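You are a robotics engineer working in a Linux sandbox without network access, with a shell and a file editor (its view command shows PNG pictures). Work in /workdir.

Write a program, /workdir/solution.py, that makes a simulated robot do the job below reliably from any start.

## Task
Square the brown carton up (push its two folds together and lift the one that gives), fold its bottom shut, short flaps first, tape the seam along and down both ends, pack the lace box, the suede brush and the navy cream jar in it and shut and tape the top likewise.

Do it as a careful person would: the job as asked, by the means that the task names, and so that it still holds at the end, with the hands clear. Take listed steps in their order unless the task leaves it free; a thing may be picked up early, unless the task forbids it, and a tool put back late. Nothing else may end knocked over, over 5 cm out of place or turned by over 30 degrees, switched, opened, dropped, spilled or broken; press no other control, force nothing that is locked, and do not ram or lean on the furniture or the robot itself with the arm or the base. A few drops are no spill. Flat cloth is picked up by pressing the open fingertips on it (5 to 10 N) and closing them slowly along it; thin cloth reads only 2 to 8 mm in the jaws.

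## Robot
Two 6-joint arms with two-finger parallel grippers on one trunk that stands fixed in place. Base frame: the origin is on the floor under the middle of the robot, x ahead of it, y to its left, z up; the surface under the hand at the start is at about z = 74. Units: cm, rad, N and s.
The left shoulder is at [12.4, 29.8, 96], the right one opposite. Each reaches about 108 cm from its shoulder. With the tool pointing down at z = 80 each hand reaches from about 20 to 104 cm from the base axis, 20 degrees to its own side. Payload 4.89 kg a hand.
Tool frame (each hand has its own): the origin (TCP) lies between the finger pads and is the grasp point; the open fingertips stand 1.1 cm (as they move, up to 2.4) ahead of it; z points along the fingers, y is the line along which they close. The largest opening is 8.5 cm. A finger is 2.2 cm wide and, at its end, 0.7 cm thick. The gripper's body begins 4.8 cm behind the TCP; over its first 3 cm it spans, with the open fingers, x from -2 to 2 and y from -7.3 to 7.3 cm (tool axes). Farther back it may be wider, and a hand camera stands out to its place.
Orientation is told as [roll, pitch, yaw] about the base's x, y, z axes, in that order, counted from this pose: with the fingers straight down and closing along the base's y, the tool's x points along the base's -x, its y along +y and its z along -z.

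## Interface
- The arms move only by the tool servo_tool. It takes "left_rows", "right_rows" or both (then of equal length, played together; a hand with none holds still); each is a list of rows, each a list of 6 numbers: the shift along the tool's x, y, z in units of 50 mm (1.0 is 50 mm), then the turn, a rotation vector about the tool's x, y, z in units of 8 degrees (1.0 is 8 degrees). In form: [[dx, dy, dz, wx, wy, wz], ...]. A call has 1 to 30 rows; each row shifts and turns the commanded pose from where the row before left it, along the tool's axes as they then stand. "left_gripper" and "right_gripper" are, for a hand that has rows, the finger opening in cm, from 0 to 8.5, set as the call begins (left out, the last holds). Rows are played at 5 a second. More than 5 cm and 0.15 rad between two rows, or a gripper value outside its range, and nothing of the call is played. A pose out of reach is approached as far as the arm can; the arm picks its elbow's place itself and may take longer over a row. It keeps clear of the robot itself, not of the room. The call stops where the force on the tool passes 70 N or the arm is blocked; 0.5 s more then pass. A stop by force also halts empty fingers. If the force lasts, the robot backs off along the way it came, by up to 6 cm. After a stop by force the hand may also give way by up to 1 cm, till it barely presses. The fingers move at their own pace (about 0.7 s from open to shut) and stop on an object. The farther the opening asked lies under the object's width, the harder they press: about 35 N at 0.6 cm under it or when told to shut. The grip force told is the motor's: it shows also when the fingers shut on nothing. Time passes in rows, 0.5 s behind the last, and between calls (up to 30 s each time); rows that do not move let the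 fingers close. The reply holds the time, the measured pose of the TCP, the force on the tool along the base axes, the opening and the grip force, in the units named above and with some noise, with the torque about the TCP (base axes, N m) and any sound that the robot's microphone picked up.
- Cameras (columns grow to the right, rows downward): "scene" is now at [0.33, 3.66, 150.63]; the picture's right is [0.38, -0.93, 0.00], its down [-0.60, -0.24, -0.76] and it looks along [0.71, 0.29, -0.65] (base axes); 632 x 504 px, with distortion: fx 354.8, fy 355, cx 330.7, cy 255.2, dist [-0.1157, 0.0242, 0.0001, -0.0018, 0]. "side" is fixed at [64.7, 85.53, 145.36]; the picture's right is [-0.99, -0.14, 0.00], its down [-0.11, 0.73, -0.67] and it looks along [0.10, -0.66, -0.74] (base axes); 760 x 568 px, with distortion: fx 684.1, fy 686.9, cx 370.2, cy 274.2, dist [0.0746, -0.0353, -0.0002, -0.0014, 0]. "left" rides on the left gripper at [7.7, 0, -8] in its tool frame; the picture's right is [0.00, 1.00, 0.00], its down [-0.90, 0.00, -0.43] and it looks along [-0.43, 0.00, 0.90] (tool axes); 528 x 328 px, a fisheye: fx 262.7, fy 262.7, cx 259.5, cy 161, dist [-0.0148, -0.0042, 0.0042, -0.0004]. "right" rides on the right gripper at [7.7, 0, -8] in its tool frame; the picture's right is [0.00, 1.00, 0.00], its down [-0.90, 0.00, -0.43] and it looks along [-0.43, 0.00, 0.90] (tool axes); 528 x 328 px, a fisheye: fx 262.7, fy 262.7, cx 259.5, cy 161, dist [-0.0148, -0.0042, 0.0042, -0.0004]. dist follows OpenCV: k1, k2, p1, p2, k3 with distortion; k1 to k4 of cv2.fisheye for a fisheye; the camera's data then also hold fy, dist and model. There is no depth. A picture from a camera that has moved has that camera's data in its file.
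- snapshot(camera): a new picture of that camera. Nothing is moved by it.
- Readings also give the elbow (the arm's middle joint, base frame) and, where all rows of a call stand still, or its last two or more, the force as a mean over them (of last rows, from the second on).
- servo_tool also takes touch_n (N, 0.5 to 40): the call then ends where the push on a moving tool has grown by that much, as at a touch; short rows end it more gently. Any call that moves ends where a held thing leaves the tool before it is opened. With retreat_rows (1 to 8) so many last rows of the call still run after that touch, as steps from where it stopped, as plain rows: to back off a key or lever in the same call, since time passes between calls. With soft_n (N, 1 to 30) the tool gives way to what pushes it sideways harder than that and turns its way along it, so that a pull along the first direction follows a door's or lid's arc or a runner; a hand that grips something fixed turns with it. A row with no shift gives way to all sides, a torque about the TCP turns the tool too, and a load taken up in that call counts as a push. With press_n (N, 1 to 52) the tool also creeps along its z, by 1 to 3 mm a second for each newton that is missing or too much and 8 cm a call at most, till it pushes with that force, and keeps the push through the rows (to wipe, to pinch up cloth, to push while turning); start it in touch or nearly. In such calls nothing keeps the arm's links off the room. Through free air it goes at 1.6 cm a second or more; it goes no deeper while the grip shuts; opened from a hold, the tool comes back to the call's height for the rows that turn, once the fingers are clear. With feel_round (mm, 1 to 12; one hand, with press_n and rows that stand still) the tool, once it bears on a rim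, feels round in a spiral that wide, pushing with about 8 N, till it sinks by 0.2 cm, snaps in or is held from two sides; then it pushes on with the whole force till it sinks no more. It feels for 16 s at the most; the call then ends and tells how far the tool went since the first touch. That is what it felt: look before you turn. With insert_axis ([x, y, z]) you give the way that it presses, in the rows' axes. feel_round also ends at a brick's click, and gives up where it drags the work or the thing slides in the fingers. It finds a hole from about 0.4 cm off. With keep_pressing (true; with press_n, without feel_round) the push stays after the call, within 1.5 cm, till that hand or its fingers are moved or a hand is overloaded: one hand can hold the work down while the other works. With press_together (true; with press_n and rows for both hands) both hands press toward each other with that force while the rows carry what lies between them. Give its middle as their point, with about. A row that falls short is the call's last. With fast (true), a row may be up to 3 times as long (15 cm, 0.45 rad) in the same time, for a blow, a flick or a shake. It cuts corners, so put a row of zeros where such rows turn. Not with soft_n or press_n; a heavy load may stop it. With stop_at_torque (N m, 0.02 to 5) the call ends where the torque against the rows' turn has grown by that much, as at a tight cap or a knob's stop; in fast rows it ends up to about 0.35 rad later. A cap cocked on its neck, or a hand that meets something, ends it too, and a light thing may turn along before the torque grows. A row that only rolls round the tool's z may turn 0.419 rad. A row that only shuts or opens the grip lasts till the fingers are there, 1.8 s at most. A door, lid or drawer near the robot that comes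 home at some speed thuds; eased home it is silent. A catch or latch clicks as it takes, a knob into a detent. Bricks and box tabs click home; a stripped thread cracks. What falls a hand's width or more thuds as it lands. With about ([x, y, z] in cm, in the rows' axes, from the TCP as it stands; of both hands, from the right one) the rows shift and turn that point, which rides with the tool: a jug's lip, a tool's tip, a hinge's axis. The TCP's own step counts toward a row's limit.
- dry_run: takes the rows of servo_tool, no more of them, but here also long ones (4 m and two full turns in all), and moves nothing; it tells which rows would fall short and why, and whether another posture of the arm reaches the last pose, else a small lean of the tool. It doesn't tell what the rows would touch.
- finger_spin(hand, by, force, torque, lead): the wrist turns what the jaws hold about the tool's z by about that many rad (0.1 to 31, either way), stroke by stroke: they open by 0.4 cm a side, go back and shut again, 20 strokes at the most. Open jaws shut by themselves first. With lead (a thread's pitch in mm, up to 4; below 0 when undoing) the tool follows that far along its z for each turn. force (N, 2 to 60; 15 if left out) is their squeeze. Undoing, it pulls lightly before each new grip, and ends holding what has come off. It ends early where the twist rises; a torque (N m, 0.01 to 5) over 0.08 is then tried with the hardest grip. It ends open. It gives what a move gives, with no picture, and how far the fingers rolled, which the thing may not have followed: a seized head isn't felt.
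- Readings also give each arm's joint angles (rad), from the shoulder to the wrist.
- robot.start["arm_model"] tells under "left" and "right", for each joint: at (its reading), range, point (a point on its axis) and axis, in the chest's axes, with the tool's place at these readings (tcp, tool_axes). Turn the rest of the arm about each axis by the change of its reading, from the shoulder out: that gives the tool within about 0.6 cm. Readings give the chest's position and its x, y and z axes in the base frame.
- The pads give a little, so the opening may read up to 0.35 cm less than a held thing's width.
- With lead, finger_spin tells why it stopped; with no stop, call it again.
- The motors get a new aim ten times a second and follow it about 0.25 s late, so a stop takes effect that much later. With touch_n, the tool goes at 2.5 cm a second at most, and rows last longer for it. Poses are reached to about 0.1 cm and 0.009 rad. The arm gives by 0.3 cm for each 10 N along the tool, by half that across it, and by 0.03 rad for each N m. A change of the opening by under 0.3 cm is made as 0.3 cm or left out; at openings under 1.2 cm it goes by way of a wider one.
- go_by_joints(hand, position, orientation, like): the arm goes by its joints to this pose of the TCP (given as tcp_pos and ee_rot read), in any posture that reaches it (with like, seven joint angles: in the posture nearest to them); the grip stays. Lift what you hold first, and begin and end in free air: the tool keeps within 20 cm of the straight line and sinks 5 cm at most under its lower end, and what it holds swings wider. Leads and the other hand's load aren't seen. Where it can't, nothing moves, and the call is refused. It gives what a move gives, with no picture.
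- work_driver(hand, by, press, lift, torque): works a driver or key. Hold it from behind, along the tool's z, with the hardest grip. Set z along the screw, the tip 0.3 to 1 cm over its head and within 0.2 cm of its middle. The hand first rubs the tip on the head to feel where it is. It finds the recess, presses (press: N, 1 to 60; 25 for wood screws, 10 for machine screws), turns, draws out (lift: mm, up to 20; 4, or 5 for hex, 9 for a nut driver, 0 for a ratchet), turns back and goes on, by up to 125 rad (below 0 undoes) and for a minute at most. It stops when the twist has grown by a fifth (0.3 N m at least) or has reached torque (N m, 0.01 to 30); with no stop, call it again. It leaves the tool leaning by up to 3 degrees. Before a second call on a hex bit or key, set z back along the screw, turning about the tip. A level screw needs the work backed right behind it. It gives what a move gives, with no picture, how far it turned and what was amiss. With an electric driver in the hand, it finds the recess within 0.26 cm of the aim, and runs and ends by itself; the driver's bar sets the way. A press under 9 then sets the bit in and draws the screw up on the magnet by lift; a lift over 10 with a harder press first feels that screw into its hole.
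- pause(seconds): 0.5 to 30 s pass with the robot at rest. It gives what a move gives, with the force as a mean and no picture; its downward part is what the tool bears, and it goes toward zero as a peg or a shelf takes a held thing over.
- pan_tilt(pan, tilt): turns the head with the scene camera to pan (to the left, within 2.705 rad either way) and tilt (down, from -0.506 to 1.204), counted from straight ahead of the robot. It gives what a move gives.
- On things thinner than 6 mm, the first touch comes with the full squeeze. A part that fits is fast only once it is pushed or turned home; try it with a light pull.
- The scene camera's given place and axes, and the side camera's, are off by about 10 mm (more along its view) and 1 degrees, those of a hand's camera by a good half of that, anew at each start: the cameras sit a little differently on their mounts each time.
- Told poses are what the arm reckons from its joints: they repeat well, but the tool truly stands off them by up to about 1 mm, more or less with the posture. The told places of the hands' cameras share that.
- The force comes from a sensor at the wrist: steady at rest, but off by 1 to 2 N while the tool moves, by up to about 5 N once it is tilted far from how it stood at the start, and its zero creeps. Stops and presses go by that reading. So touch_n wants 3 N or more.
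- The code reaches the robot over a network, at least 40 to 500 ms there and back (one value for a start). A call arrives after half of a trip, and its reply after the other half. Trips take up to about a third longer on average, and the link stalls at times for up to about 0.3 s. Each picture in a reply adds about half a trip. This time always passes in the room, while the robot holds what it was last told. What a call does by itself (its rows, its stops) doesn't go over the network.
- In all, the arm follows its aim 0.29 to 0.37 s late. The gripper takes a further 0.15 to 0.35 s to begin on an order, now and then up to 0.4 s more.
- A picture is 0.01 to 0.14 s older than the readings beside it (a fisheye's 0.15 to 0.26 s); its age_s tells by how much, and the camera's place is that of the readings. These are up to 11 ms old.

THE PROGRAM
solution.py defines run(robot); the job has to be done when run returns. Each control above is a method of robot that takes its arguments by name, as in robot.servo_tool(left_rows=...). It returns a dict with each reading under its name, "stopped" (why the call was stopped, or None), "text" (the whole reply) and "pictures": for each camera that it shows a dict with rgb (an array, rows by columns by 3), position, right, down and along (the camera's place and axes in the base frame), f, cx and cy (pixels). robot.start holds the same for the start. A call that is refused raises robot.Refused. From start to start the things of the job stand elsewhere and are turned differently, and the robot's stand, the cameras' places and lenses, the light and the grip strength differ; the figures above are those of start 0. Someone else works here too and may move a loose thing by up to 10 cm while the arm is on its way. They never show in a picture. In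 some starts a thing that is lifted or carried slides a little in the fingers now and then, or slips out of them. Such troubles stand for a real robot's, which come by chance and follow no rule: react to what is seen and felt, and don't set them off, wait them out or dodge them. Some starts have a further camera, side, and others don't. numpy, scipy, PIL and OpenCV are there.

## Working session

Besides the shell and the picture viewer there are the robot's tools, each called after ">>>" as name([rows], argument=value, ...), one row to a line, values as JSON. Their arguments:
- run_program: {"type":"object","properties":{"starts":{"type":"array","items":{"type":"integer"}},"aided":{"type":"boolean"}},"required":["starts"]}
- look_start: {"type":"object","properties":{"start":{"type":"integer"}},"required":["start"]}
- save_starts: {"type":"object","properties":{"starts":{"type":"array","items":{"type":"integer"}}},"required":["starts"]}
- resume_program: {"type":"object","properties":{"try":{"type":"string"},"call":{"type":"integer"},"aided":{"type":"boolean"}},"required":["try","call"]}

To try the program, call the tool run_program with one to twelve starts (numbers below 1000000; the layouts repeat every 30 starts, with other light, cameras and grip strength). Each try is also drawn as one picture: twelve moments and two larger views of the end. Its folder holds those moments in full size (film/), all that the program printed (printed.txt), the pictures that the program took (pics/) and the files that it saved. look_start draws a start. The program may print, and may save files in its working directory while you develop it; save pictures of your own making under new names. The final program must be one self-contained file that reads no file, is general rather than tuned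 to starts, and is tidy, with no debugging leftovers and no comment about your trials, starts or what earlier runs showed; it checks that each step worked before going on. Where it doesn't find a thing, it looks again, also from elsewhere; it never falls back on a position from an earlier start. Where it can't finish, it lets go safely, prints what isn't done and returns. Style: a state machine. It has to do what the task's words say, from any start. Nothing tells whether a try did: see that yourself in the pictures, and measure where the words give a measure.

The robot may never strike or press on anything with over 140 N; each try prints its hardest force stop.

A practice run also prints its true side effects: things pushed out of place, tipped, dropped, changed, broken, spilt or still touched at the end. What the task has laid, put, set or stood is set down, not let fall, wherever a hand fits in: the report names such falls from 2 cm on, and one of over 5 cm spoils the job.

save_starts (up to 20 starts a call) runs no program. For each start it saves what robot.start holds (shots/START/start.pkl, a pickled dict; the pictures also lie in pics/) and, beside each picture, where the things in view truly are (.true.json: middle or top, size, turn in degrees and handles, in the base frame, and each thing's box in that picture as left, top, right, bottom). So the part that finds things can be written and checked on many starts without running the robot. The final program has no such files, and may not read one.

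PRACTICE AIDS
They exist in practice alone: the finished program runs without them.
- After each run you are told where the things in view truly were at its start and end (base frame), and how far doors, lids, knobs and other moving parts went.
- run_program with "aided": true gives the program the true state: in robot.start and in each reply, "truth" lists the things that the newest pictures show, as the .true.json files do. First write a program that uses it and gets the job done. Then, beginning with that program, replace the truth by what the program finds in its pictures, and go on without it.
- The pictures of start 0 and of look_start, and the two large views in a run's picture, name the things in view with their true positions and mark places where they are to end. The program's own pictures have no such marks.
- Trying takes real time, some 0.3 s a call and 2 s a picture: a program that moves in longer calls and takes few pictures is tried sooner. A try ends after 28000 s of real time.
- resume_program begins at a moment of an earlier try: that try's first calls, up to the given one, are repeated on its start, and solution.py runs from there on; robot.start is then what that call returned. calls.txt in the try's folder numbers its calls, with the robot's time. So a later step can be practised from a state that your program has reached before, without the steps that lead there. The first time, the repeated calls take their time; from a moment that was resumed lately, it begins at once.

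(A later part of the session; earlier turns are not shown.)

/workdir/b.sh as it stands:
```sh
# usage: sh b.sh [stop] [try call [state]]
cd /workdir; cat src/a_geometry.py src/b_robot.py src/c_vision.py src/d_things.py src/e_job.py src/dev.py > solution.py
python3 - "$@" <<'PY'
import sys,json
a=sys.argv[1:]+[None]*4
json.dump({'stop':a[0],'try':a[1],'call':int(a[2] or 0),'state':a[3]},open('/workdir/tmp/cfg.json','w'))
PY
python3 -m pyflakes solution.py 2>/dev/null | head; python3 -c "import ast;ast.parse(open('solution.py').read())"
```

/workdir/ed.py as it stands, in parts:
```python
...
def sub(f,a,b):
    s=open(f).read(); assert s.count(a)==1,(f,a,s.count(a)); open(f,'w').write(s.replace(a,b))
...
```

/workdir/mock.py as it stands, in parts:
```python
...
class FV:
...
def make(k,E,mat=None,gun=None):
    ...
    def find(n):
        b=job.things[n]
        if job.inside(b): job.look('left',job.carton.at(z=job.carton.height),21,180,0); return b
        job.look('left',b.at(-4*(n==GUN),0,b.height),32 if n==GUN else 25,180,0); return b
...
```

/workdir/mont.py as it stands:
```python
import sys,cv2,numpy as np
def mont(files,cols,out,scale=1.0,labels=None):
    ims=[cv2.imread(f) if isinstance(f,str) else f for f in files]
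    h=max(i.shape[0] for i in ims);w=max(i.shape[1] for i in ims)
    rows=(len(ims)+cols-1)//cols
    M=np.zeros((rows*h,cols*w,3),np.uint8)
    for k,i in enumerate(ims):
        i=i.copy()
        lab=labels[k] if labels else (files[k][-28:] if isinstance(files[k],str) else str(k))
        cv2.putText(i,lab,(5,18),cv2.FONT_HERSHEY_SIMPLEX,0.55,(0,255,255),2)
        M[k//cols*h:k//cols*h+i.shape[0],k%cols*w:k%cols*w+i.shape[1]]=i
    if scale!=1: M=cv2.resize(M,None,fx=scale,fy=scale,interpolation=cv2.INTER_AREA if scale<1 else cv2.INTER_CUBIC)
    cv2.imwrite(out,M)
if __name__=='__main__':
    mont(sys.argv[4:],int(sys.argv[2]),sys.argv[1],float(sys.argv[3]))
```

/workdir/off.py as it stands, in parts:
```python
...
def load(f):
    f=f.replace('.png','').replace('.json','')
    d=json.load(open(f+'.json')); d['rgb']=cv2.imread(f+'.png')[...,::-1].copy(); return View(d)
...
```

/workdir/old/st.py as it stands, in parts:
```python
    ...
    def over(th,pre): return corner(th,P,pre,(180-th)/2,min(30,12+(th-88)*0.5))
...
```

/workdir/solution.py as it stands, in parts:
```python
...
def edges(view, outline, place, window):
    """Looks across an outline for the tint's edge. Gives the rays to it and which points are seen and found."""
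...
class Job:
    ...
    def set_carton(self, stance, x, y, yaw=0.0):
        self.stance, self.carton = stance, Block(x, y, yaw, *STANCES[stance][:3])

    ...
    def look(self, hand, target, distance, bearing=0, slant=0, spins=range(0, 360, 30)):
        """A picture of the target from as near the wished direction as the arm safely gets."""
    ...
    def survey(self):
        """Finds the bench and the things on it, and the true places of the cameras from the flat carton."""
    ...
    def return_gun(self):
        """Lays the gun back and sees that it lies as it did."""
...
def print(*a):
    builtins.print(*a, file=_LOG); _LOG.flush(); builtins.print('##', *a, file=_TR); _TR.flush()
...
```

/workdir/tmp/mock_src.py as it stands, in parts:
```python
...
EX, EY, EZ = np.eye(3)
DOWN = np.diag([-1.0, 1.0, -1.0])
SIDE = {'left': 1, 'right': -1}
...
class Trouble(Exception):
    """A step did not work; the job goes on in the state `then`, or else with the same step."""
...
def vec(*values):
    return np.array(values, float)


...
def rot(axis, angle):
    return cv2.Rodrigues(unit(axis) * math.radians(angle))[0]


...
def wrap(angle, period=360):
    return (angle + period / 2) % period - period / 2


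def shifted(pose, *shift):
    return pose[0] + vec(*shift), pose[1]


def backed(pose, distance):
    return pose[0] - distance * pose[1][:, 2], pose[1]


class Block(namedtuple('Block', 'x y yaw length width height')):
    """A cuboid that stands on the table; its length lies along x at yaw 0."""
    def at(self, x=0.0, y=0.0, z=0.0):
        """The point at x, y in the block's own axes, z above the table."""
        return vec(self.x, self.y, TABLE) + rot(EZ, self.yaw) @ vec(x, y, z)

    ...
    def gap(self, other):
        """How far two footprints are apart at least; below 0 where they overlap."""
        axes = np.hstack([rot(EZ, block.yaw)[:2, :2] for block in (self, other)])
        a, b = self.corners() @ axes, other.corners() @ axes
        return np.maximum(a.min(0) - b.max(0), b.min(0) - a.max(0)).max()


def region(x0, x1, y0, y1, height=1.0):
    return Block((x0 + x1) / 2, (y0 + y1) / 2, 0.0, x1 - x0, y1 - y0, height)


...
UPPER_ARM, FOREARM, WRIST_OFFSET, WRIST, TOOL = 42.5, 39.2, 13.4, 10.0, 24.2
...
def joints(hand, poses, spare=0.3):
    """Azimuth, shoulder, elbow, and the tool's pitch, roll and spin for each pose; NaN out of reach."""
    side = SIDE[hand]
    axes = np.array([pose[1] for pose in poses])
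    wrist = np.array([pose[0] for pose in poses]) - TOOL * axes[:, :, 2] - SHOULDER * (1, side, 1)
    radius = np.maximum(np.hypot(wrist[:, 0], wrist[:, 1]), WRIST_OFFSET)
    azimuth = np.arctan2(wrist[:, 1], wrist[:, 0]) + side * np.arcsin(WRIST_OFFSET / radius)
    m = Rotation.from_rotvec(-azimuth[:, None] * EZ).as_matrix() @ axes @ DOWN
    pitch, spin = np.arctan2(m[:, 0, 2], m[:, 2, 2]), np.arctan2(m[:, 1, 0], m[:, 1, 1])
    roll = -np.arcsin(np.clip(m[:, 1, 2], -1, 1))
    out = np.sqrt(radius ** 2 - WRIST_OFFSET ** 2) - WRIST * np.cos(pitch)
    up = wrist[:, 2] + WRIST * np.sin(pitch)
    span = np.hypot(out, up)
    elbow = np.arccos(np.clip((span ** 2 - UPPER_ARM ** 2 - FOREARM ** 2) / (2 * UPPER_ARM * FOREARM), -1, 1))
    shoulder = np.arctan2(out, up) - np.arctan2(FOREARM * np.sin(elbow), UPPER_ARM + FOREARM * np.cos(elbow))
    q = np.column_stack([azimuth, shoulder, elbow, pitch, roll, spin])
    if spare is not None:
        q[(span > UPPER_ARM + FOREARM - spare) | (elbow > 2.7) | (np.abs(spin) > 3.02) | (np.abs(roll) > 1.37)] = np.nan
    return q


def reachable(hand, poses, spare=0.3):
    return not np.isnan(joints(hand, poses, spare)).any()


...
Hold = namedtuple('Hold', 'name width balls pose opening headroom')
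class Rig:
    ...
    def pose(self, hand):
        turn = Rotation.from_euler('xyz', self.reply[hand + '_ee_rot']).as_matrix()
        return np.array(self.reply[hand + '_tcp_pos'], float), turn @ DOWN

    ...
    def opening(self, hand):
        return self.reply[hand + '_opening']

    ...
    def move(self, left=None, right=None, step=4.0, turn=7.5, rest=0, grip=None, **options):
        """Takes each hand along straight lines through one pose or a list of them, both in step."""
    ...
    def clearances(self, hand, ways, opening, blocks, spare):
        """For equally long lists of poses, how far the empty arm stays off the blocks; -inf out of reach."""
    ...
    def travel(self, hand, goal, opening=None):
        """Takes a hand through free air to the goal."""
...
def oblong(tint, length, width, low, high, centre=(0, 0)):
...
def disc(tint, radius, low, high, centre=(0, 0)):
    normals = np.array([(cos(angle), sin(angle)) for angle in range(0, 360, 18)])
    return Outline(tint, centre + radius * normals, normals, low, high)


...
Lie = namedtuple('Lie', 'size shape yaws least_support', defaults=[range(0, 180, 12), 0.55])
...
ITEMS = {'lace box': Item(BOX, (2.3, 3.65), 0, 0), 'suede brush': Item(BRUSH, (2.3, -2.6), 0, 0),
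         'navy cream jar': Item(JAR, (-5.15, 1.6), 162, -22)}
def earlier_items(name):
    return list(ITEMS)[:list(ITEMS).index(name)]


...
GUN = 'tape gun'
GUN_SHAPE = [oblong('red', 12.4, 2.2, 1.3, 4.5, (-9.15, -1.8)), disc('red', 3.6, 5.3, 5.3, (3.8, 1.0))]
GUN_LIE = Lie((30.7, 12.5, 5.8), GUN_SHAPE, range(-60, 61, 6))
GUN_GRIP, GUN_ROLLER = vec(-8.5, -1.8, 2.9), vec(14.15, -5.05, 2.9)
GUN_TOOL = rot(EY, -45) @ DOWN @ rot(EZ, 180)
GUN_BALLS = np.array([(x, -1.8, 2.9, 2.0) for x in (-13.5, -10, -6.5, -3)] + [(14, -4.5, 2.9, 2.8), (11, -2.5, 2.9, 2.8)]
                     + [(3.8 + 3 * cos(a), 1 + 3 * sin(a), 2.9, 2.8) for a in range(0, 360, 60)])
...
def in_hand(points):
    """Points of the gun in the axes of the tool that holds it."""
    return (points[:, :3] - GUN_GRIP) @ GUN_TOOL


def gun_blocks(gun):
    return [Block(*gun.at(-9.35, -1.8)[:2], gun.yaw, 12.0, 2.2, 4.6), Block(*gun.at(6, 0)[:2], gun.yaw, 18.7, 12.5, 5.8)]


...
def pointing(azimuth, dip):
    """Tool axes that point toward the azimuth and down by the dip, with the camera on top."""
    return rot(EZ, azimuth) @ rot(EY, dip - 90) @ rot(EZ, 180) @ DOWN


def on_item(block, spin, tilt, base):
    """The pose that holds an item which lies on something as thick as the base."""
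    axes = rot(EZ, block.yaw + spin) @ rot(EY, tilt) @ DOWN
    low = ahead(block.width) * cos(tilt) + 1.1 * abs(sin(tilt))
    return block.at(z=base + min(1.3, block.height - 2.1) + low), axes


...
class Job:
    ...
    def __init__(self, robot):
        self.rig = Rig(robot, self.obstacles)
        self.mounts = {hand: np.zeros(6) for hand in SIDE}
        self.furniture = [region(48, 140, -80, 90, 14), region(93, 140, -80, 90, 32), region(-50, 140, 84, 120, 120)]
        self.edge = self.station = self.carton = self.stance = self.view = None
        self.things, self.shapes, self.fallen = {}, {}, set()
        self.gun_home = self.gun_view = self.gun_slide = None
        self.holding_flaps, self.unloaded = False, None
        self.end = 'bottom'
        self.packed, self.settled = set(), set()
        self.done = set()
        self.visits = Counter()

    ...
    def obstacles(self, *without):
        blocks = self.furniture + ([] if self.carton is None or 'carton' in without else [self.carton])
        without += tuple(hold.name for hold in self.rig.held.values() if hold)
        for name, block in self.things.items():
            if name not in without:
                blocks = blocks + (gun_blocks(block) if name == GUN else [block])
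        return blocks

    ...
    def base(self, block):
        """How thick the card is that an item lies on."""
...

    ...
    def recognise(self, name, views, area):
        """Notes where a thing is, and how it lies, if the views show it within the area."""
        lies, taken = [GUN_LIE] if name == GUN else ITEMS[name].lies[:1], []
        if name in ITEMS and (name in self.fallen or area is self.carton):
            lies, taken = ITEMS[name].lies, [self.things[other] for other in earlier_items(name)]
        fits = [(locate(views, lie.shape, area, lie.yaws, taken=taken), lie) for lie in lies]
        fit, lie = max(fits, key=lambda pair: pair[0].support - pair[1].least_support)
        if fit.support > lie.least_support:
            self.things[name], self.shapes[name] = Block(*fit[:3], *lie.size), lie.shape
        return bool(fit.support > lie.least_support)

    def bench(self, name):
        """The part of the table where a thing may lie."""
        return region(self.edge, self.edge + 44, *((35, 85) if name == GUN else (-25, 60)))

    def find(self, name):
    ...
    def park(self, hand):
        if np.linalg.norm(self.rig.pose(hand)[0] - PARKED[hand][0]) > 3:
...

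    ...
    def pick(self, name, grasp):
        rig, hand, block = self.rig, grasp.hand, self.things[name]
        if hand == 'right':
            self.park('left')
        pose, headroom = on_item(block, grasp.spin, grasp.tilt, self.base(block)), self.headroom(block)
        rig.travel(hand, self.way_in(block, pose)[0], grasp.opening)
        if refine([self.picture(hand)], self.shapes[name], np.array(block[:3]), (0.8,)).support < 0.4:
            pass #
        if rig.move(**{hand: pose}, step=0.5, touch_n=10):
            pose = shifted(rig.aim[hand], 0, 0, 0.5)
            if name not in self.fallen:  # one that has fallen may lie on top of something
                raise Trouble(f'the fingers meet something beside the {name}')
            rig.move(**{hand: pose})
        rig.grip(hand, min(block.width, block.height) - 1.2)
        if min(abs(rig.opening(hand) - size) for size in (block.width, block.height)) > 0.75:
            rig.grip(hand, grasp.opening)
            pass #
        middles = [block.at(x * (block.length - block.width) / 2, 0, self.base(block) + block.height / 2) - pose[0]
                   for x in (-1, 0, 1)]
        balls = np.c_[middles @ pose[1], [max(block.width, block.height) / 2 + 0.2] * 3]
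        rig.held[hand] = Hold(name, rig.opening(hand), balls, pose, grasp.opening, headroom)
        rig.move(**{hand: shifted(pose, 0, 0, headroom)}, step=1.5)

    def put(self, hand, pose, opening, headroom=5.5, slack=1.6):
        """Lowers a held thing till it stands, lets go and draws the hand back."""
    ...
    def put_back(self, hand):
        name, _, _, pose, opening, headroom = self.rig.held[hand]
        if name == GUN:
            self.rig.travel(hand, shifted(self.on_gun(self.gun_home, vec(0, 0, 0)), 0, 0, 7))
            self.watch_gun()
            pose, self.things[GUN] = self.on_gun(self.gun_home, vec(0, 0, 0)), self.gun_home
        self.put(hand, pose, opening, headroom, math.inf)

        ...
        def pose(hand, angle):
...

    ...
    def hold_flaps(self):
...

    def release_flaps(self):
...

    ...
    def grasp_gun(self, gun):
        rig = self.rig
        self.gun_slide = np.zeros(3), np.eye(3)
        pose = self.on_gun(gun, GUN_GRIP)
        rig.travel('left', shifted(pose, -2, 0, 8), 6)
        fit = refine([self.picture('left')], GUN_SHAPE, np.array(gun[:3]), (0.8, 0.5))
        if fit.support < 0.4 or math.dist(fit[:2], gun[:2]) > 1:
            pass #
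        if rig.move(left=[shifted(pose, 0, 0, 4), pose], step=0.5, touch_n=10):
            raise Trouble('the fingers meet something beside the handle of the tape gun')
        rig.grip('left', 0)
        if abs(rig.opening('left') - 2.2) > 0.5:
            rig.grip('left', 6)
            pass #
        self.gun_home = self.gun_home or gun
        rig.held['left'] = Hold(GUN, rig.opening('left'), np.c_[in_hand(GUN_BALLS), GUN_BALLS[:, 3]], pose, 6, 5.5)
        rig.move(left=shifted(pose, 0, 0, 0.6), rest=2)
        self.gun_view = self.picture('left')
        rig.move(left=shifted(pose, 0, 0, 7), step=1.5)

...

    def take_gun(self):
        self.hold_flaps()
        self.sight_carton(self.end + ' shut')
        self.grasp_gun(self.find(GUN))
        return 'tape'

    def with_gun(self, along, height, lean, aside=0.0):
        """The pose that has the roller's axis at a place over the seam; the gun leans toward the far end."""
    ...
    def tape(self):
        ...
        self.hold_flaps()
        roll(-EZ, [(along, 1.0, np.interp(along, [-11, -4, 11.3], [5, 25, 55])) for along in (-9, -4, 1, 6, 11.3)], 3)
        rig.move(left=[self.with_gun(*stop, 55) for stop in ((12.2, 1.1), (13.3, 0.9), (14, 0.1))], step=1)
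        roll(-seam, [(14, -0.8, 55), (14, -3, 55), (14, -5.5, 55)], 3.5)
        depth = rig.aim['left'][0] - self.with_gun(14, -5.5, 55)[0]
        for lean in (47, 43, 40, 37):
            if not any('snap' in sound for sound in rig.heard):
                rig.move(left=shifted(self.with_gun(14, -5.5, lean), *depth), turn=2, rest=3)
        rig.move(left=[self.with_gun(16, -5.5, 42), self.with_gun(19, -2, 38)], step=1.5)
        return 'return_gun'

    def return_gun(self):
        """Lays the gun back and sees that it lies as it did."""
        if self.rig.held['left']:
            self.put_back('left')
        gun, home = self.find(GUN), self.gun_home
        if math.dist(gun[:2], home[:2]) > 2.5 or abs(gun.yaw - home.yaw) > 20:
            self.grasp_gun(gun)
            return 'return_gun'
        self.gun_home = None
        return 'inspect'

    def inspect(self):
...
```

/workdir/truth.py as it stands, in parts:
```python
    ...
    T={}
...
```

View /workdir/tmp/m1.png

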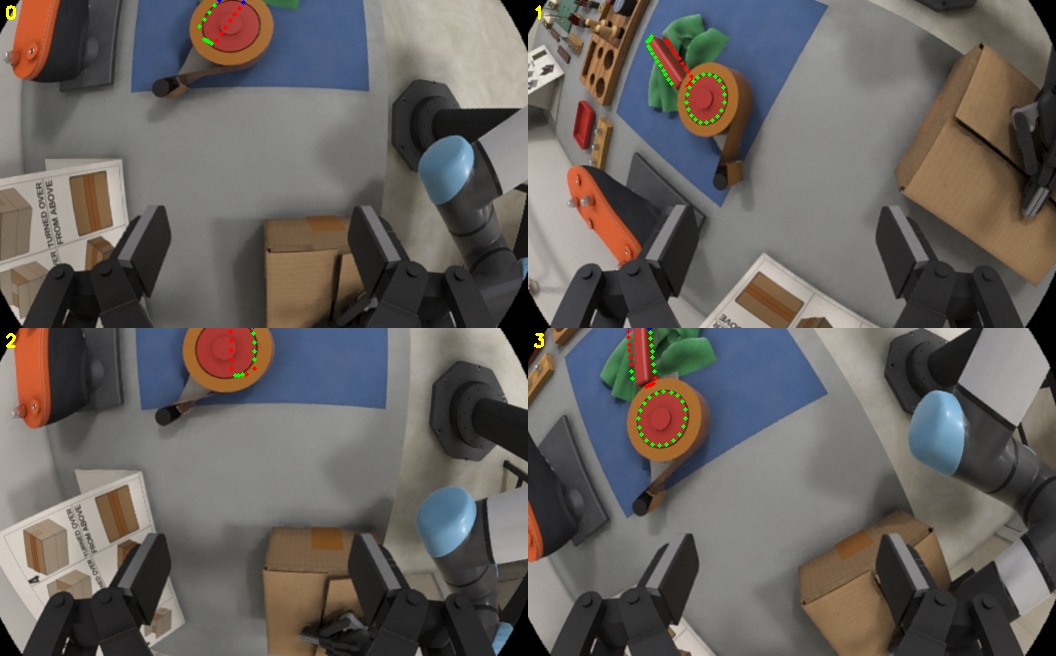

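```bash
cd /workdir && cat ed.py; awk '$1>=306 && $1<=316' runs/050_start8/trace.txt | grep PIC | cut -c60-260; cp -r src old/src_051pre
cat > tmp/e51.py <<'E'
import sys; sys.path.insert(0,'/workdir')
from ed import *
sub(D,"""GUN_SHAPE = [oblong('red', 12.4, 2.2, 1.3, 4.5, (-9.15, -1.8)), disc('red', 3.6, 5.3, 5.3, (3.8, 1.0))]
GUN_LIE = Lie((30.7, 12.5, 5.8), GUN_SHAPE, range(-60, 61, 6))
""","""GUN_SHAPE = [oblong('red', 12.4, 2.2, 1.3, 4.5, (-9.15, -1.8)), disc('red', 3.6, 5.3, 5.3, (3.8, 1.0))]
OVERTURNED = [oblong('red', 12.4, 2.2, 1.3, 4.5, (-9.15, 1.8)), disc('red', 3.6, 5.3, 5.3, (3.8, -1.0))]
GUN_LIE = Lie((30.7, 12.5, 5.8), GUN_SHAPE, range(-60, 61, 6))
FALLEN_GUN = [Lie(GUN_LIE.size, shape, range(0, 360, 6)) for shape in (GUN_SHAPE, OVERTURNED)]
""")
sub(D,"base + min(1.3, block.height - 2.1) + low)","base + np.clip(1.3, block.height - 3.5, block.height - 2.1) + low)")
sub(J,"""            lies, taken = ITEMS[name].lies, [self.things[other] for other in earlier_items(name)]
""","""            lies, taken = ITEMS[name].lies, [self.things[other] for other in earlier_items(name)]
        elif name in self.fallen:
            lies = FALLEN_GUN
""")
sub(J,"""        return region(self.edge, self.edge + 44, *((35, 85) if name == GUN else (-25, 60)))
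""","""        if name == GUN:
            return region(self.edge - 10, self.edge + 44, -45 if name in self.fallen else 35, 90)
        return region(self.edge, self.edge + 44, -25, 60)
""")
sub(J,"""        rig, hand, block = self.rig, grasp.hand, self.things[name]
        if hand == 'right':""","""        rig, hand, thing = self.rig, grasp.hand, self.things[name]
        block = self.handle(thing) if name == GUN else thing
        if hand == 'right':""")
sub(J,"self.shapes[name], np.array(block[:3]), (0.8,))","self.shapes[name], np.array(thing[:3]), (0.8,))")
sub(J,"""        middles = [block.at(x * (block.length - block.width) / 2, 0, self.base(block) + block.height / 2) - pose[0]
                   for x in (-1, 0, 1)]
        balls = np.c_[middles @ pose[1], [max(block.width, block.height) / 2 + 0.2] * 3]
        rig.held[hand] = Hold(name, rig.opening(hand), balls, pose, grasp.opening, headroom)
        rig.move(**{hand: shifted(pose, 0, 0, headroom)}, step=1.5)
""","""        self.note_hold(name, hand, pose, grasp.opening, headroom)
        rig.move(**{hand: shifted(pose, 0, 0, headroom)}, step=1.5)

    def note_hold(self, name, hand, pose, opening, headroom):
        block = self.things[name]
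        if name == GUN:
            balls = GUN_BALLS * (1, self.gun_side(), 1, 1)
        else:
            balls = [(x * (block.length - block.width) / 2, 0, self.base(block) + block.height / 2,
                      max(block.width, block.height) / 2 + 0.2) for x in (-1, 0, 1)]
        balls = np.array([(*(block.at(*middle) - pose[0]) @ pose[1], radius) for *middle, radius in balls])
        self.rig.held[hand] = Hold(name, self.rig.opening(hand), balls, pose, opening, headroom)
""")
sub(J,"""        name, _, _, pose, opening, headroom = self.rig.held[hand]
        if name == GUN:
""","""        _, _, _, pose, opening, headroom = self.rig.held[hand]
        if pose is None:  # the gun, held for taping
""")
sub(J,"np.c_[in_hand(GUN_BALLS), GUN_BALLS[:, 3]], pose, 6, 5.5)","np.c_[in_hand(GUN_BALLS), GUN_BALLS[:, 3]], None, 6, 5.5)")
sub(J,"        self.gun_home = self.gun_home or gun\n","        self.gun_home, self.taped = gun, False\n")
sub(J,"        self.holding_flaps, self.unloaded = False, None\n","        self.holding_flaps, self.taped, self.unloaded = False, False, None\n")
sub(J,"""        rig.move(left=[self.with_gun(16, -5.5, 42), self.with_gun(19, -2, 38)], step=1.5)
""","""        self.taped = True
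        rig.move(left=[self.with_gun(16, -5.5, 42), self.with_gun(19, -2, 38)], step=1.5)
""")
sub(J,"""    def take_gun(self):
        self.hold_flaps()
""","""    def take_gun(self):
        if self.gun_home:
            return 'return_gun'
        self.hold_flaps()
""")
sub(J,"""        if math.dist(gun[:2], home[:2]) > 2.5 or abs(gun.yaw - home.yaw) > 20:
            self.grasp_gun(gun)
            return 'return_gun'
        self.gun_home = None
        return 'inspect'
""","""        if self.gun_side() > 0 and math.dist(gun[:2], home[:2]) < 2.5 and abs(wrap(gun.yaw - home.yaw)) < 12:
            self.gun_home = None
            self.fallen.discard(GUN)
            return 'inspect' if self.taped else 'take_gun' if self.holding_flaps else 'long_flaps'
        self.release_flaps()
        self.park('right')
        self.fallen.add(GUN)
        if not (self.gun_side() < 0 and self.turn_gun_over() or self.carry_gun()):
            raise Trouble('there is no way to bring the tape gun back')
        return 'return_gun'

    def gun_side(self):
        return -1 if self.shapes[GUN] is OVERTURNED else 1

    def handle(self, gun):
        \"\"\"The part of the gun's handle that is taken like an item.\"\"\"
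        return Block(*gun.at(-6, -1.8 * self.gun_side())[:2], gun.yaw, 8, 2.2, 5.2)

    def carry_gun(self):
        \"\"\"Carries the gun to its place or else to the table's edge, handle out. Tells whether there is a way.\"\"\"
        gun, home, others = self.things[GUN], self.gun_home, self.obstacles(GUN)

        def grasps(place):
            handle = self.handle(place)
            blocks = [block for block in others if block.height > 5 or block.gap(handle) > 0]
            return self.grasps(handle, SIDE, range(-50, 51, 10), blocks + gun_blocks(place)[1:])

        spots = [gun._replace(x=self.edge + 4, y=y, yaw=0) for y in sorted(range(-20, 70, 3), key=lambda y: abs(y - home.y))]
        spots = [spot for spot in spots if all(spot.gap(other) > 4 for other in others)]
        here = grasps(gun)
        for spot in [home] * (self.gun_side() > 0) + spots:
            there = {grasp[:3] for grasp in grasps(spot)} if here else ()
            for grasp in [grasp for grasp in here if grasp[:3] in there]:
                self.pick(GUN, grasp)
                self.put(grasp.hand, on_item(self.handle(spot), grasp.spin, grasp.tilt, 0), grasp.opening, slack=4)
                self.things[GUN] = spot
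                self.park('right')
                return True
        return False

    def turn_gun_over(self):
        \"\"\"Takes the gun from behind where its handle juts over the table's edge, and rolls it over.\"\"\"
        rig, gun = self.rig, self.things[GUN]
        grip = self.handle(gun).at(-6.3, 0, 2.9)
        first, *between, last = [(grip, pointing(gun.yaw, 0) @ rot(EZ, roll)) for roll in range(90, 271, 15)]
        rolling = [shifted(pose, 0, 0, 8) for pose in (first, *between, last)]
        way_in, way_out = ([shifted(backed(pose, 7), 0, 0, 14), backed(pose, 7), pose] for pose in (first, last))
        if grip[0] > self.edge - 6 or rig.clearances('left', [way_in + rolling + way_out], 7, self.obstacles(GUN), 0.3)[0] < 1:
            return False
        rig.travel('left', way_in[0], 7)
        rig.move(left=way_in[1], step=3)
        blocked = rig.move(left=first, step=0.5, touch_n=6)
        rig.grip('left', 0)
        if blocked or abs(rig.opening('left') - 3.2) > 0.7:
            rig.move(left=way_in[1::-1], step=1, grip={'left': 7})
            raise Trouble('the tape gun is not in the fingers')
        self.note_hold(GUN, 'left', first, 7, 8)
        rig.move(left=rolling + [shifted(last, 0, 0, 2)], step=2)
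        rig.move(left=shifted(last, 0, 0, -1), step=0.5, touch_n=4)
        rig.held['left'], self.things[GUN] = None, gun._replace(y=gun.y + 3.6)
        rig.grip('left', 7)
        rig.move(left=way_out[1::-1], step=2)
        return True
""")
E
python3 tmp/e51.py && sh b.sh
```

```text
A,B,C,D,J=('/workdir/src/'+n+'.py' for n in ('a_geometry','b_robot','c_vision','d_things','e_job'))
def sub(f,a,b):
    s=open(f).read(); assert s.count(a)==1,(f,a,s.count(a)); open(f,'w').write(s.replace(a,b))
def between(f,a,b,new):
    s=open(f).read(); assert s.count(a)==1,(f,a,s.count(a)); i=s.index(a); j=s.index(b,i) if b else len(s); open(f,'w').write(s[:i]+new+s[j:])
2 bw89 fbf90 ftf90 lbf90 ltf90 lw91 rbf90 rtf90 rw91 box(76.8,31.6,76.0)-177/0 inside(74.2,27.6,74.8)-89/ brush(76.6,25.6,76.5)-179/7 jar(69.4,29.0,76.6)105/5
2 bw89 fbf90 ftf90 lbf90 ltf90 lw91 rbf90 rtf90 rw91 box(76.8,31.6,76.0)-177/0 inside(74.2,27.6,74.8)-89/ brush(76.6,25.6,76.5)-179/7 jar(69.4,29.0,76.6)105/5
2 bw89 fbf90 ftf90 lbf90 ltf90 lw91 rbf90 rtf90 rw91 box(76.8,31.6,76.0)-177/0 inside(74.2,27.6,74.8)-89/ brush(76.6,25.6,76.5)-179/7 jar(69.4,29.0,76.6)105/5
2 bw89 fbf90 ftf90 lbf90 ltf90 lw91 rbf90 rtf90 rw91 box(76.8,31.6,76.0)-177/0 inside(74.2,27.6,74.8)-89/ brush(76.6,25.6,76.5)-179/7 jar(69.4,29.0,76.6)105/5
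2 bw89 fbf90 ftf90 lbf90 ltf90 lw91 rbf90 rtf90 rw91 box(76.8,31.6,76.0)-177/0 inside(74.2,27.6,74.8)-89/ brush(76.6,25.6,76.5)-179/7 jar(69.4,29.0,76.6)105/5
2 bw89 fbf90 ftf90 lbf90 ltf90 lw91 rbf90 rtf90 rw91 box(76.8,31.6,76.0)-177/0 inside(74.2,27.6,74.8)-89/ brush(76.6,25.6,76.5)-179/7 jar(69.4,29.0,76.6)105/5
```

```bash
cd /workdir && cat > tmp/x_flip.py <<'E'

_work = work
def work(job, state):
    job.survey()
    home = job.find(GUN); job.fallen.add(GUN)
    job.gun_home = home._replace(x=300)
    print('carry', job.carry_gun(), job.things[GUN]); job.gun_home = home
    print(job.find(GUN)); print('turn', job.turn_gun_over())
    g = job.things[GUN]
    for b, s in ((180, 0), (90, 35), (270, 35)):
        job.look('left', g.at(-4, 0, 5), 30, b, s)
    _work(job, 'return_gun')
E
sh b.sh long_flaps && cat tmp/x_flip.py >> solution.py
cat > tmp/mg.py <<'E'
import sys; sys.argv=['x']; __name__='m'
exec(open('/workdir/mock.py').read())
ES=pickle.load(open('/workdir/tmp/edges.pkl','rb'))
import itertools
for k in (0,7,8):
  E,mat=ES[k]
  for x,y,yaw,side in ((24,-16,72,1),(24,-16,72,-1),(30,28,100,-1),(20,60,180,1),(20,60,-90,-1),(10,-5,200,1),(32,5,0,1),(35,50,-140,-1)):
    m,job=make(k,E,mat); job.set_carton('top half shut',*job.station); job.end='top'
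    for n in ITEMS: job.things[n]=job.things[n]._replace(x=job.station[0],y=job.station[1])
    job.gun_home=job.things[GUN]; job.things[GUN]=job.gun_home._replace(x=E+x,y=y,yaw=yaw); job.shapes[GUN]=GUN_SHAPE if side>0 else OVERTURNED
    job.fallen.add(GUN); seq=[]; t=time.time()
    def tg(f=job.turn_gun_over):
        r=f()
        if r: job.shapes[GUN]=GUN_SHAPE; seq.append('FLIP')
        return r
    job.turn_gun_over=tg
    def pk(n,g,f=job.pick): seq.append(str(tuple(g[:3]))); return f(n,g)
    job.pick=pk
    try:
        for _ in range(6):
            if job.return_gun()!='return_gun': break
            seq.append(str(np.array(job.things[GUN][:3])))
    except Trouble as e: seq.append('TROUBLE '+str(e))
    print(k,E,(x,y,yaw,side),' '.join(seq),'%.0fs'%(time.time()-t))
    for key,v in m.warn.items():
        if not key[0].startswith(('tape gun','table')): print('     ',*key,v)
E
python3 tmp/mg.py 2>&1 | cut -c1-220
```

```text
0 58.7 (24, -16, 72, 1) ('right', 0, 0) [62.7  7.   0. ] ('left', 0, 0) [82.7 59.7 10. ] 2s
      furn2 right top return_gun:1444>carry_gun:1470>pick:1112 -2.5
      furn2 right top return_gun:1444>carry_gun:1470>pick:1117>grip:252 -2.5
      furn2 right top return_gun:1444>carry_gun:1470>pick:1119>grip:252 -2.5
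      furn2 right top return_gun:1444>carry_gun:1470>pick:1122 -3.0
0 58.7 (24, -16, 72, -1) ('right', 0, 0) [62.7  7.   0. ] FLIP [62.7 10.6  0. ] ('left', 0, 0) [82.7 59.7 10. ] 2s
      furn2 right top return_gun:1444>carry_gun:1470>pick:1112 -2.5
      furn2 right top return_gun:1444>carry_gun:1470>pick:1117>grip:252 -2.5
      furn2 right top return_gun:1444>carry_gun:1470>pick:1119>grip:252 -2.5
      furn2 right top return_gun:1444>carry_gun:1470>pick:1122 -3.0
0 58.7 (30, 28, 100, -1) ('left', 180, 0) [62.7 61.   0. ] ('left', 0, 0) [62.7 61.   0. ] ('left', 0, 0) [62.7 61.   0. ] ('left', 0, 0) [62.7 61.   0. ] ('left', 0, 0) [62.7 61.   0. ] ('left', 0, 0) [62.7 61.   0. ] 4
0 58.7 (20, 60, 180, 1) ('left', 180, 0) [82.7 59.7 10. ] 2s
0 58.7 (20, 60, -90, -1) ('left', 180, 0) [62.7 61.   0. ] ('left', 0, 0) [62.7 61.   0. ] ('left', 0, 0) [62.7 61.   0. ] ('left', 0, 0) [62.7 61.   0. ] ('left', 0, 0) [62.7 61.   0. ] ('left', 0, 0) [62.7 61.   0. ] 1
0 58.7 (10, -5, 200, 1) ('left', 180, 0) [82.7 59.7 10. ] 2s
      furn2 left top return_gun:1444>carry_gun:1470>pick:1112 -1.1
      furn2 left top return_gun:1444>carry_gun:1470>pick:1119>grip:252 -1.1
      furn2 left top return_gun:1444>carry_gun:1470>pick:1122 -1.1
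0 58.7 (32, 5, 0, 1) ('left', 0, 0) [82.7 59.7 10. ] 2s
      furn0 left top return_gun:1444>carry_gun:1470>pick:1122 -5.8
      furn1 left top return_gun:1444>carry_gun:1470>pick:1122 -0.3
      furn0 left top return_gun:1444>carry_gun:1471>put:1137>travel:353 -5.5
      furn1 left top return_gun:1444>carry_gun:1471>put:1137>travel:353 -0.2
0 58.7 (35, 50, -140, -1) TROUBLE there is no way to bring the tape gun back 0s
7 68.7 (24, -16, 72, 1) TROUBLE there is no way to bring the tape gun back 0s
7 68.7 (24, -16, 72, -1) TROUBLE there is no way to bring the tape gun back 0s
7 68.7 (30, 28, 100, -1) ('left', 180, -20) [72.7 58.   0. ] FLIP [72.7 61.6  0. ] ('left', 0, 0) [92.7 58.  10. ] 4s
7 68.7 (20, 60, 180, 1) ('left', 180, 0) [92.7 58.  10. ] 2s
7 68.7 (20, 60, -90, -1) ('left', 180, 0) [72.7 58.   0. ] FLIP [72.7 61.6  0. ] ('left', 0, 0) [92.7 58.  10. ] 1s
7 68.7 (10, -5, 200, 1) ('left', 180, 0) [92.7 58.  10. ] 2s
      furn2 left top return_gun:1444>carry_gun:1470>pick:1122 0.1
7 68.7 (32, 5, 0, 1) TROUBLE there is no way to bring the tape gun back 0s
7 68.7 (35, 50, -140, -1) TROUBLE there is no way to bring the tape gun back 0s
8 63.7 (24, -16, 72, 1) ('right', 0, 0) [67.7  4.   0. ] ('left', 0, 0) [87.7 58.  10. ] 1s
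      furn2 right top return_gun:1444>carry_gun:1470>pick:1112 -2.5
      furn2 right top return_gun:1444>carry_gun:1470>pick:1117>grip:252 -2.5
      furn2 right top return_gun:1444>carry_gun:1470>pick:1119>grip:252 -2.5
      furn2 right top return_gun:1444>carry_gun:1470>pick:1122 -3.0
8 63.7 (24, -16, 72, -1) ('right', 0, 0) [67.7  4.   0. ] FLIP [67.7  7.6  0. ] ('left', 0, 0) [87.7 58.  10. ] 2s
      furn2 right top return_gun:1444>carry_gun:1470>pick:1112 -2.5
      furn2 right top return_gun:1444>carry_gun:1470>pick:1117>grip:252 -2.5
      furn2 right top return_gun:1444>carry_gun:1470>pick:1119>grip:252 -2.5
      furn2 right top return_gun:1444>carry_gun:1470>pick:1122 -3.0
8 63.7 (30, 28, 100, -1) ('left', 180, 0) TROUBLE the left hand finds no clear way to [62. 60. 84.] 3s
8 63.7 (20, 60, 180, 1) ('left', 180, 0) [87.7 58.  10. ] 2s
8 63.7 (20, 60, -90, -1) ('left', 180, 0) [67.7 58.   0. ] ('left', 0, 0) [67.7 58.   0. ] ('left', 0, 0) [67.7 58.   0. ] ('left', 0, 0) [67.7 58.   0. ] ('left', 0, 0) [67.7 58.   0. ] ('left', 0, 0) [67.7 58.   0. ] 1
8 63.7 (10, -5, 200, 1) ('left', 180, 0) [87.7 58.  10. ] 1s
      furn2 left top return_gun:1444>carry_gun:1470>pick:1122 0.1
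8 63.7 (32, 5, 0, 1) ('left', 0, -10) [87.7 58.  10. ] 2s
      furn0 left top return_gun:1444>carry_gun:1470>pick:1122 -5.8
      furn0 left top return_gun:1444>carry_gun:1471>put:1137>travel:353 -5.6
8 63.7 (35, 50, -140, -1) TROUBLE there is no way to bring the tape gun back 0s
```

>>> run_program(starts=[7], aided=true)

```text
start 7: the program ran to its end; ended at 96 s after 32 calls; force stops 0; side effects: none; picture: runs/051_start7/film.png
truly, at the start (base frame, cm): brown carton middle [84.6, 35.2, 74.2], turned -93.0 degrees; lace box middle [104.8, 4.1, 75.3], turned -177.0 degrees; brown carton inside top [80.2, 35.4, 82.8], turned -93.0 degrees; suede brush middle [88.3, 0.3, 76.0], turned 3.0 degrees; navy cream jar middle [77.2, 3.2, 76.1], turned -24.0 degrees; brown carton left bottom flap middle [75.8, 39.2, 74.9], turned to 0.0 degrees (shut 90.0, open 0.0); brown carton front bottom flap middle [75.3, 35.7, 74.2], turned to 0.0 degrees (shut 90.0, open 0.0); brown carton left wall middle [84.8, 38.7, 74.9], turned to 2.0 degrees (shut 90.0, open 0.0); brown carton right bottom flap middle [74.5, 15.2, 74.5], turned to -0.0 degrees (shut 90.0, open 0.0); brown carton back bottom flap middle [74.3, 18.8, 75.2], turned to 0.0 degrees (shut 90.0, open 0.0); brown carton back wall middle [83.6, 18.2, 75.2], turned to 178.0 degrees (shut 90.0, open 0.0); brown carton left top flap middle [93.8, 38.2, 74.9], turned to 0.0 degrees (shut 90.0, open 0.0)
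truly, at the end (base frame, cm): brown carton middle [84.6, 35.2, 74.2], turned -93.0 degrees; lace box middle [104.8, 4.1, 75.3], turned -177.0 degrees; brown carton inside top [80.2, 35.4, 82.8], turned -93.0 degrees; suede brush middle [88.3, 0.3, 76.0], turned 3.0 degrees; navy cream jar middle [77.2, 3.2, 76.1], turned -24.0 degrees; red tape gun middle [72.7, 61.0, 76.9], turned 0.0 degrees; brown carton left bottom flap middle [75.8, 39.2, 74.9], turned to 0.0 degrees (shut 90.0, open 0.0); brown carton front bottom flap middle [75.3, 35.7, 74.2], turned to 0.0 degrees (shut 90.0, open 0.0); door lever middle [68.9, 97.2, 102.1], turned to -0.0 degrees (shut 0.0, open 40.0); door middle [40.0, 97.2, 99.9], turned to 0.0 degrees (shut 0.0, open 100.0); brown carton left wall middle [84.8, 38.7, 74.9], turned to 2.0 degrees (shut 90.0, open 0.0)
truly, parts that move: brown carton left bottom flap turns from 90 (shut) to 0 (open) degrees: 0 at the start, 0 to 0 on the way, 0 at the end; brown carton front bottom flap turns from 90 (shut) to 0 (open) degrees: 0 at the start, 0 to 0 on the way, 0 at the end; brown carton left wall turns from 90 (shut) to 0 (open) degrees: 2 at the start, 2 to 2 on the way, 2 at the end; brown carton right bottom flap turns from 90 (shut) to 0 (open) degrees: -0 at the start, -0 to -0 on the way, -0 at the end; brown carton back bottom flap turns from 90 (shut) to 0 (open) degrees: 0 at the start, 0 to 0 on the way, 0 at the end; brown carton back wall turns from 90 (shut) to 0 (open) degrees: 178 at the start, 178 to 178 on the way, 178 at the end; brown carton left top flap turns from 90 (shut) to 0 (open) degrees: 0 at the start, 0 to 0 on the way, 0 at the end; brown carton back top flap turns from 90 (shut) to 0 (open) degrees: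 0 at the start, 0 to 0 on the way, 0 at the end
```

```bash
cd /workdir && cat runs/051_start7/log.txt | cut -c1-200; awk '$1>=16' runs/051_start7/trace.txt | cut -c1-170 | head -30
```

```text
[0 t0 cpu0] survey None  
carry True Block(x=np.float64(72.60000000000029), y=61, yaw=0, length=30.7, width=12.5, height=5.8)
Block(x=np.float64(72.6116708973303), y=np.float64(60.89232578130931), yaw=np.float64(0.09127085353952284), length=30.7, width=12.5, height=5.8)
Traceback (most recent call last):
  File "solution.py", line 1724, in run
    work(job, state)
    ~~~~^^^^^^^^^^^^
  File "solution.py", line 1737, in work
    print(job.find(GUN)); print('turn', job.turn_gun_over())
                                        ~~~~~~~~~~~~~~~~~^^
  File "solution.py", line 1486, in turn_gun_over
    rig.travel('left', way_in[0], 7)
    ~~~~~~~~~~^^^^^^^^^^^^^^^^^^^^^^
  File "solution.py", line 353, in travel
    self.move(**{hand: path}, step=4.8, turn=8.3, rest=1, grip=None if opening is None else {hand: opening})
    ~~~~~~~~~^^^^^^^^^^^^^^^^^^^^^^^^^^^^^^^^^^^^^^^^^^^^^^^^^^^^^^^^^^^^^^^^^^^^^^^^^^^^^^^^^^^^^^^^^^^^^^^
  File "solution.py", line 249, in move
    return self.play({hand: path + path[-1:] * rest for hand, path in paths.items()}, grip, **options)
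           ~~~~~~~~~^^^^^^^^^^^^^^^^^^^^^^^^^^^^^^^^^^^^^^^^^^^^^^^^^^^^^^^^^^^^^^^^^^^^^^^^^^^^^^^^^^
  File "solution.py", line 231, in play
    raise Trouble(f'a move ended early: {stop or "out of reach"}')
<run_path>.Trouble: a move ended early: out of reach

[32 t96] end -0 0 bbf0 btf0 bw178 fbf0 ftf0 lbf0 ltf0 lw2 rbf-0
16 t46 survey:913>travel:353 30 L(77.7,16.8,96.0) F(-1.1,0.6,0.0) o8.5 
17 t49 survey:913>travel:353 10 L(79.0,15.8,95.3) F(-0.4,0.0,-0.3) o8.5 
18 survey:914>picture:357 PIC left bbf0 btf0 bw178 fbf0 ftf0 lbf0 ltf0 lw2 rbf-0 box(104.8,4.1,75.3)-177/0 inside(80.2,35.4,82.8)-93/ brush(88.3,0.3,76.0)3/0 jar(77.2,3.2
19 t58 seen_closely:882>look:831>travel:353 15 L(86.4,60.8,101.8) F(-0.4,-0.2,0.2) o8.5 
20 look:832>picture:814>picture:357 PIC left -0 bbf0 btf0 bw178 fbf0 ftf0 lbf0 ltf0 lw2 rbf-0 box(104.8,4.1,75.3)-177/0 inside(80.2,35.4,82.8)-93/ brush(88.3,0.3,76.0)3/0
21 t66 carry_gun:1470>pick:1109>travel:353 29 L(89.2,58.7,85.1) F(0.2,0.1,0.4) o5.0 
22 pick:1110>picture:814>picture:357 PIC left -0 bbf0 btf0 bw178 fbf0 ftf0 lbf0 ltf0 lw2 rbf-0 box(104.8,4.1,75.3)-177/0 inside(80.2,35.4,82.8)-93/ brush(88.3,0.3,76.0)3/
23 t70 carry_gun:1470>pick:1112 15 L(89.2,58.9,78.1) F(0.2,0.8,0.8) o5.0 
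24 t72 carry_gun:1470>pick:1117>grip:252 1 L(89.2,58.9,78.1) F(0.0,0.4,0.0) o2.2 
25 t74 carry_gun:1470>pick:1122 4 L(89.2,58.9,83.5) F(-0.4,0.7,-4.2) o2.2 
26 t77 carry_gun:1471>put:1137>travel:353 10 L(66.6,59.1,83.5) F(-0.2,1.0,-4.0) o2.2 
27 t80 carry_gun:1471>put:1138 14 L(66.7,59.2,78.2) F(-0.5,0.0,-3.0) o2.2 STOP stopped in row 13 (left hand): the force on the tool changed by as muc
28 t82 carry_gun:1471>put:1142>grip:252 1 L(66.7,59.2,78.2) F(-0.5,0.2,0.3) o5.1 
29 t84 carry_gun:1471>put:1143 3 L(66.6,59.1,83.6) F(0.0,0.4,-0.1) o5.1 
30 t87 seen_closely:882>look:831>travel:353 13 L(71.1,56.6,101.8) F(-0.5,0.7,-0.3) o8.5 
31 look:832>picture:814>picture:357 PIC left -0 bbf0 btf0 bw178 fbf0 ftf0 lbf0 ltf0 lw2 rbf-0 box(104.8,4.1,75.3)-177/0 inside(80.2,35.4,82.8)-93/ brush(88.3,0.3,76.0)3/0
32 t96 turn_gun_over:1486>travel:353 30 L(55.4,61.8,92.7) F(-1.1,-4.0,-0.4) o7.0  left hand out of reach, approached as far as the arm can: row 30 (row 30: joint 4 at its
  File "solution.py", line 1724, in run
    work(job, state)
    ~~~~^^^^^^^^^^^^
  File "solution.py", line 1737, in work
    print(job.find(GUN)); print('turn', job.turn_gun_over())
                                        ~~~~~~~~~~~~~~~~~^^
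  File "solution.py", line 1486, in turn_gun_over
    rig.travel('left', way_in[0], 7)
    ~~~~~~~~~~^^^^^^^^^^^^^^^^^^^^^^
  File "solution.py", line 353, in travel
    self.move(**{hand: path}, step=4.8, turn=8.3, rest=1, grip=None if opening is None else {hand: opening})
    ~~~~~~~~~^^^^^^^^^^^^^^^^^^^^^^^^^^^^^^^^^^^^^^^^^^^^^^^^^^^^^^^^^^^^^^^^^^^^^^^^^^^^^^^^^^^^^^^^^^^^^^^
  File "solution.py", line 249, in move
```

```bash
cd /workdir && grep "^32 " runs/051_start7/trace.txt | cut -c100-500; python3 -c "
import pickle
s=pickle.load(open('shots/7/start.pkl','rb'))
for j in s['arm_model']['left']['joints'] if isinstance(s['arm_model']['left'],dict) and 'joints' in s['arm_model']['left'] else s['arm_model']['left']: print(j)
"
```

```text
reach, approached as far as the arm can: row 30 (row 30: joint 4 at its end (1 is at the shoulder); short by 2.2 cm and 0.052 rad)
at
range
point
axis
slides
tcp
tool_axes
```

```bash
cd /workdir && python3 -c "
import pickle,numpy as np
s=pickle.load(open('shots/7/start.pkl','rb'))
m=s['arm_model']['left']
for a,r,p,x in zip(m['at'],m['range'],m['point'],m['axis']): print(np.round(a,2),np.round(r,2),np.round(p,1),np.round(x,2))
print(s['left_joint angles'])
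from dv import *
print(joints('left',[(np.array(s['left_tcp_pos']),DOWN)]))
print(joints('left',[(vec(55.4,61.8,92.7),pointing(0,0)@rot(EZ,90)),(vec(53,59,91),pointing(0,0)@rot(EZ,90)),(vec(53,59,77),pointing(0,0)@rot(EZ,90)),(vec(60,59,77),pointing(0,0)@rot(EZ,90)),(vec(53,5,91),pointing(0,0)@rot(EZ,90)),(vec(43,5,91),pointing(0,0)@rot(EZ,90)),(vec(43,5,77),pointing(0,0)@rot(EZ,90))],None))
"
```

```text
-0.24 [-2.97  2.97] [ 6. 42.  0.] [ 0.  0. -1.]
0.14 [-1.66  1.95] [ 9.2 28.6  0. ] [-0.23  0.97  0.  ]
0.0 [0. 0.] [ 9.2 28.6  0. ] [0. 0. 0.]
1.66 [0.03 2.86] [12.  42.7 42.1] [-0.23  0.97  0.  ]
1.8 [-1.15  4.76] [49.2 51.7 33.2] [ 0.23 -0.97  0.  ]
1.57 [-2.97  2.97] [52.1 39.3 33.2] [ 0.97  0.23 -0.  ]
-0.24 [-3.05  3.05] [61.8 41.7 23.2] [0. 0. 1.]
[-0.236, 0.143, 0.0, 1.656, 1.799, 1.571, -0.237]
[[ 0.24  0.14  1.66  0.   -0.   -0.24]]
[[ 1.1   0.92  2.34 -1.57 -1.1   1.57]
 [ 1.13  1.01  2.41 -1.57 -1.13  1.57]
 [ 1.13  1.42  2.17 -1.57 -1.13  1.57]
 [ 0.92  1.36  2.04 -1.57 -0.92  1.57]
 [-0.71  0.98  2.01 -1.57  0.71  1.57]
 [-0.89  0.97  2.13 -1.57  0.89  1.57]
 [-0.89  1.33  1.92 -1.57  0.89  1.57]]
```

```bash
cd /workdir && cat > tmp/e52.py <<'E'
import sys; sys.path.insert(0,'/workdir')
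from ed import *
sub(A,"""        q[(span > UPPER_ARM + FOREARM - spare) | (elbow > 2.7) | (np.abs(spin) > 3.02) | (np.abs(roll) > 1.37)] = np.nan
""","""        q[(span > UPPER_ARM + FOREARM - spare) | (elbow > 2.7) | (shoulder + elbow - pitch > 4.7)
          | (np.abs(roll) > 1.37) | (np.abs(spin) > 3.02)] = np.nan
""")
E
python3 tmp/e52.py; cat > tmp/g2.py <<'E'
import sys; sys.path.insert(0,'/workdir')
from dv import *
for E in (58.7,63.7,68.7):
  for yaw in (-20,0,20):
    for hand in SIDE:
        s=''
        for y in range(-30,70,3):
            g=Block(E+4,y,yaw,30,12,6); grip=g.at(-12.3,1.8,2.9)
            P=[(grip,pointing(yaw,0)@rot(EZ,r)) for r in (90,180,270)]
            P=P+[shifted(p,0,0,8) for p in P]+[backed(P[0],6),shifted(backed(P[0],6),0,0,8)]
            s+='#' if reachable(hand,P) else '.'
        print(E,'%4d'%yaw,'%5s'%hand,s)
print(' '*15,''.join('|' if y%30==0 else ' ' for y in range(-30,70,3)))
E
python3 tmp/g2.py
```

```text
58.7  -20  left ######............................
58.7  -20 right .....####.........................
58.7    0  left ##########........................
58.7    0 right ..........###########.............
58.7   20  left ...........####...................
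58.7   20 right ..............###########.........
63.7  -20  left #######...........................
63.7  -20 right ....########......................
63.7    0  left ###########.......................
63.7    0 right .........###########..............
63.7   20  left .........#######..................
63.7   20 right ..............##########..........
68.7  -20  left ########..........................
68.7  -20 right ...############...................
68.7    0  left ############......................
68.7    0 right ........############..............
68.7   20  left ......###########.................
68.7   20 right .............###########..........
                |         |         |         |   
```

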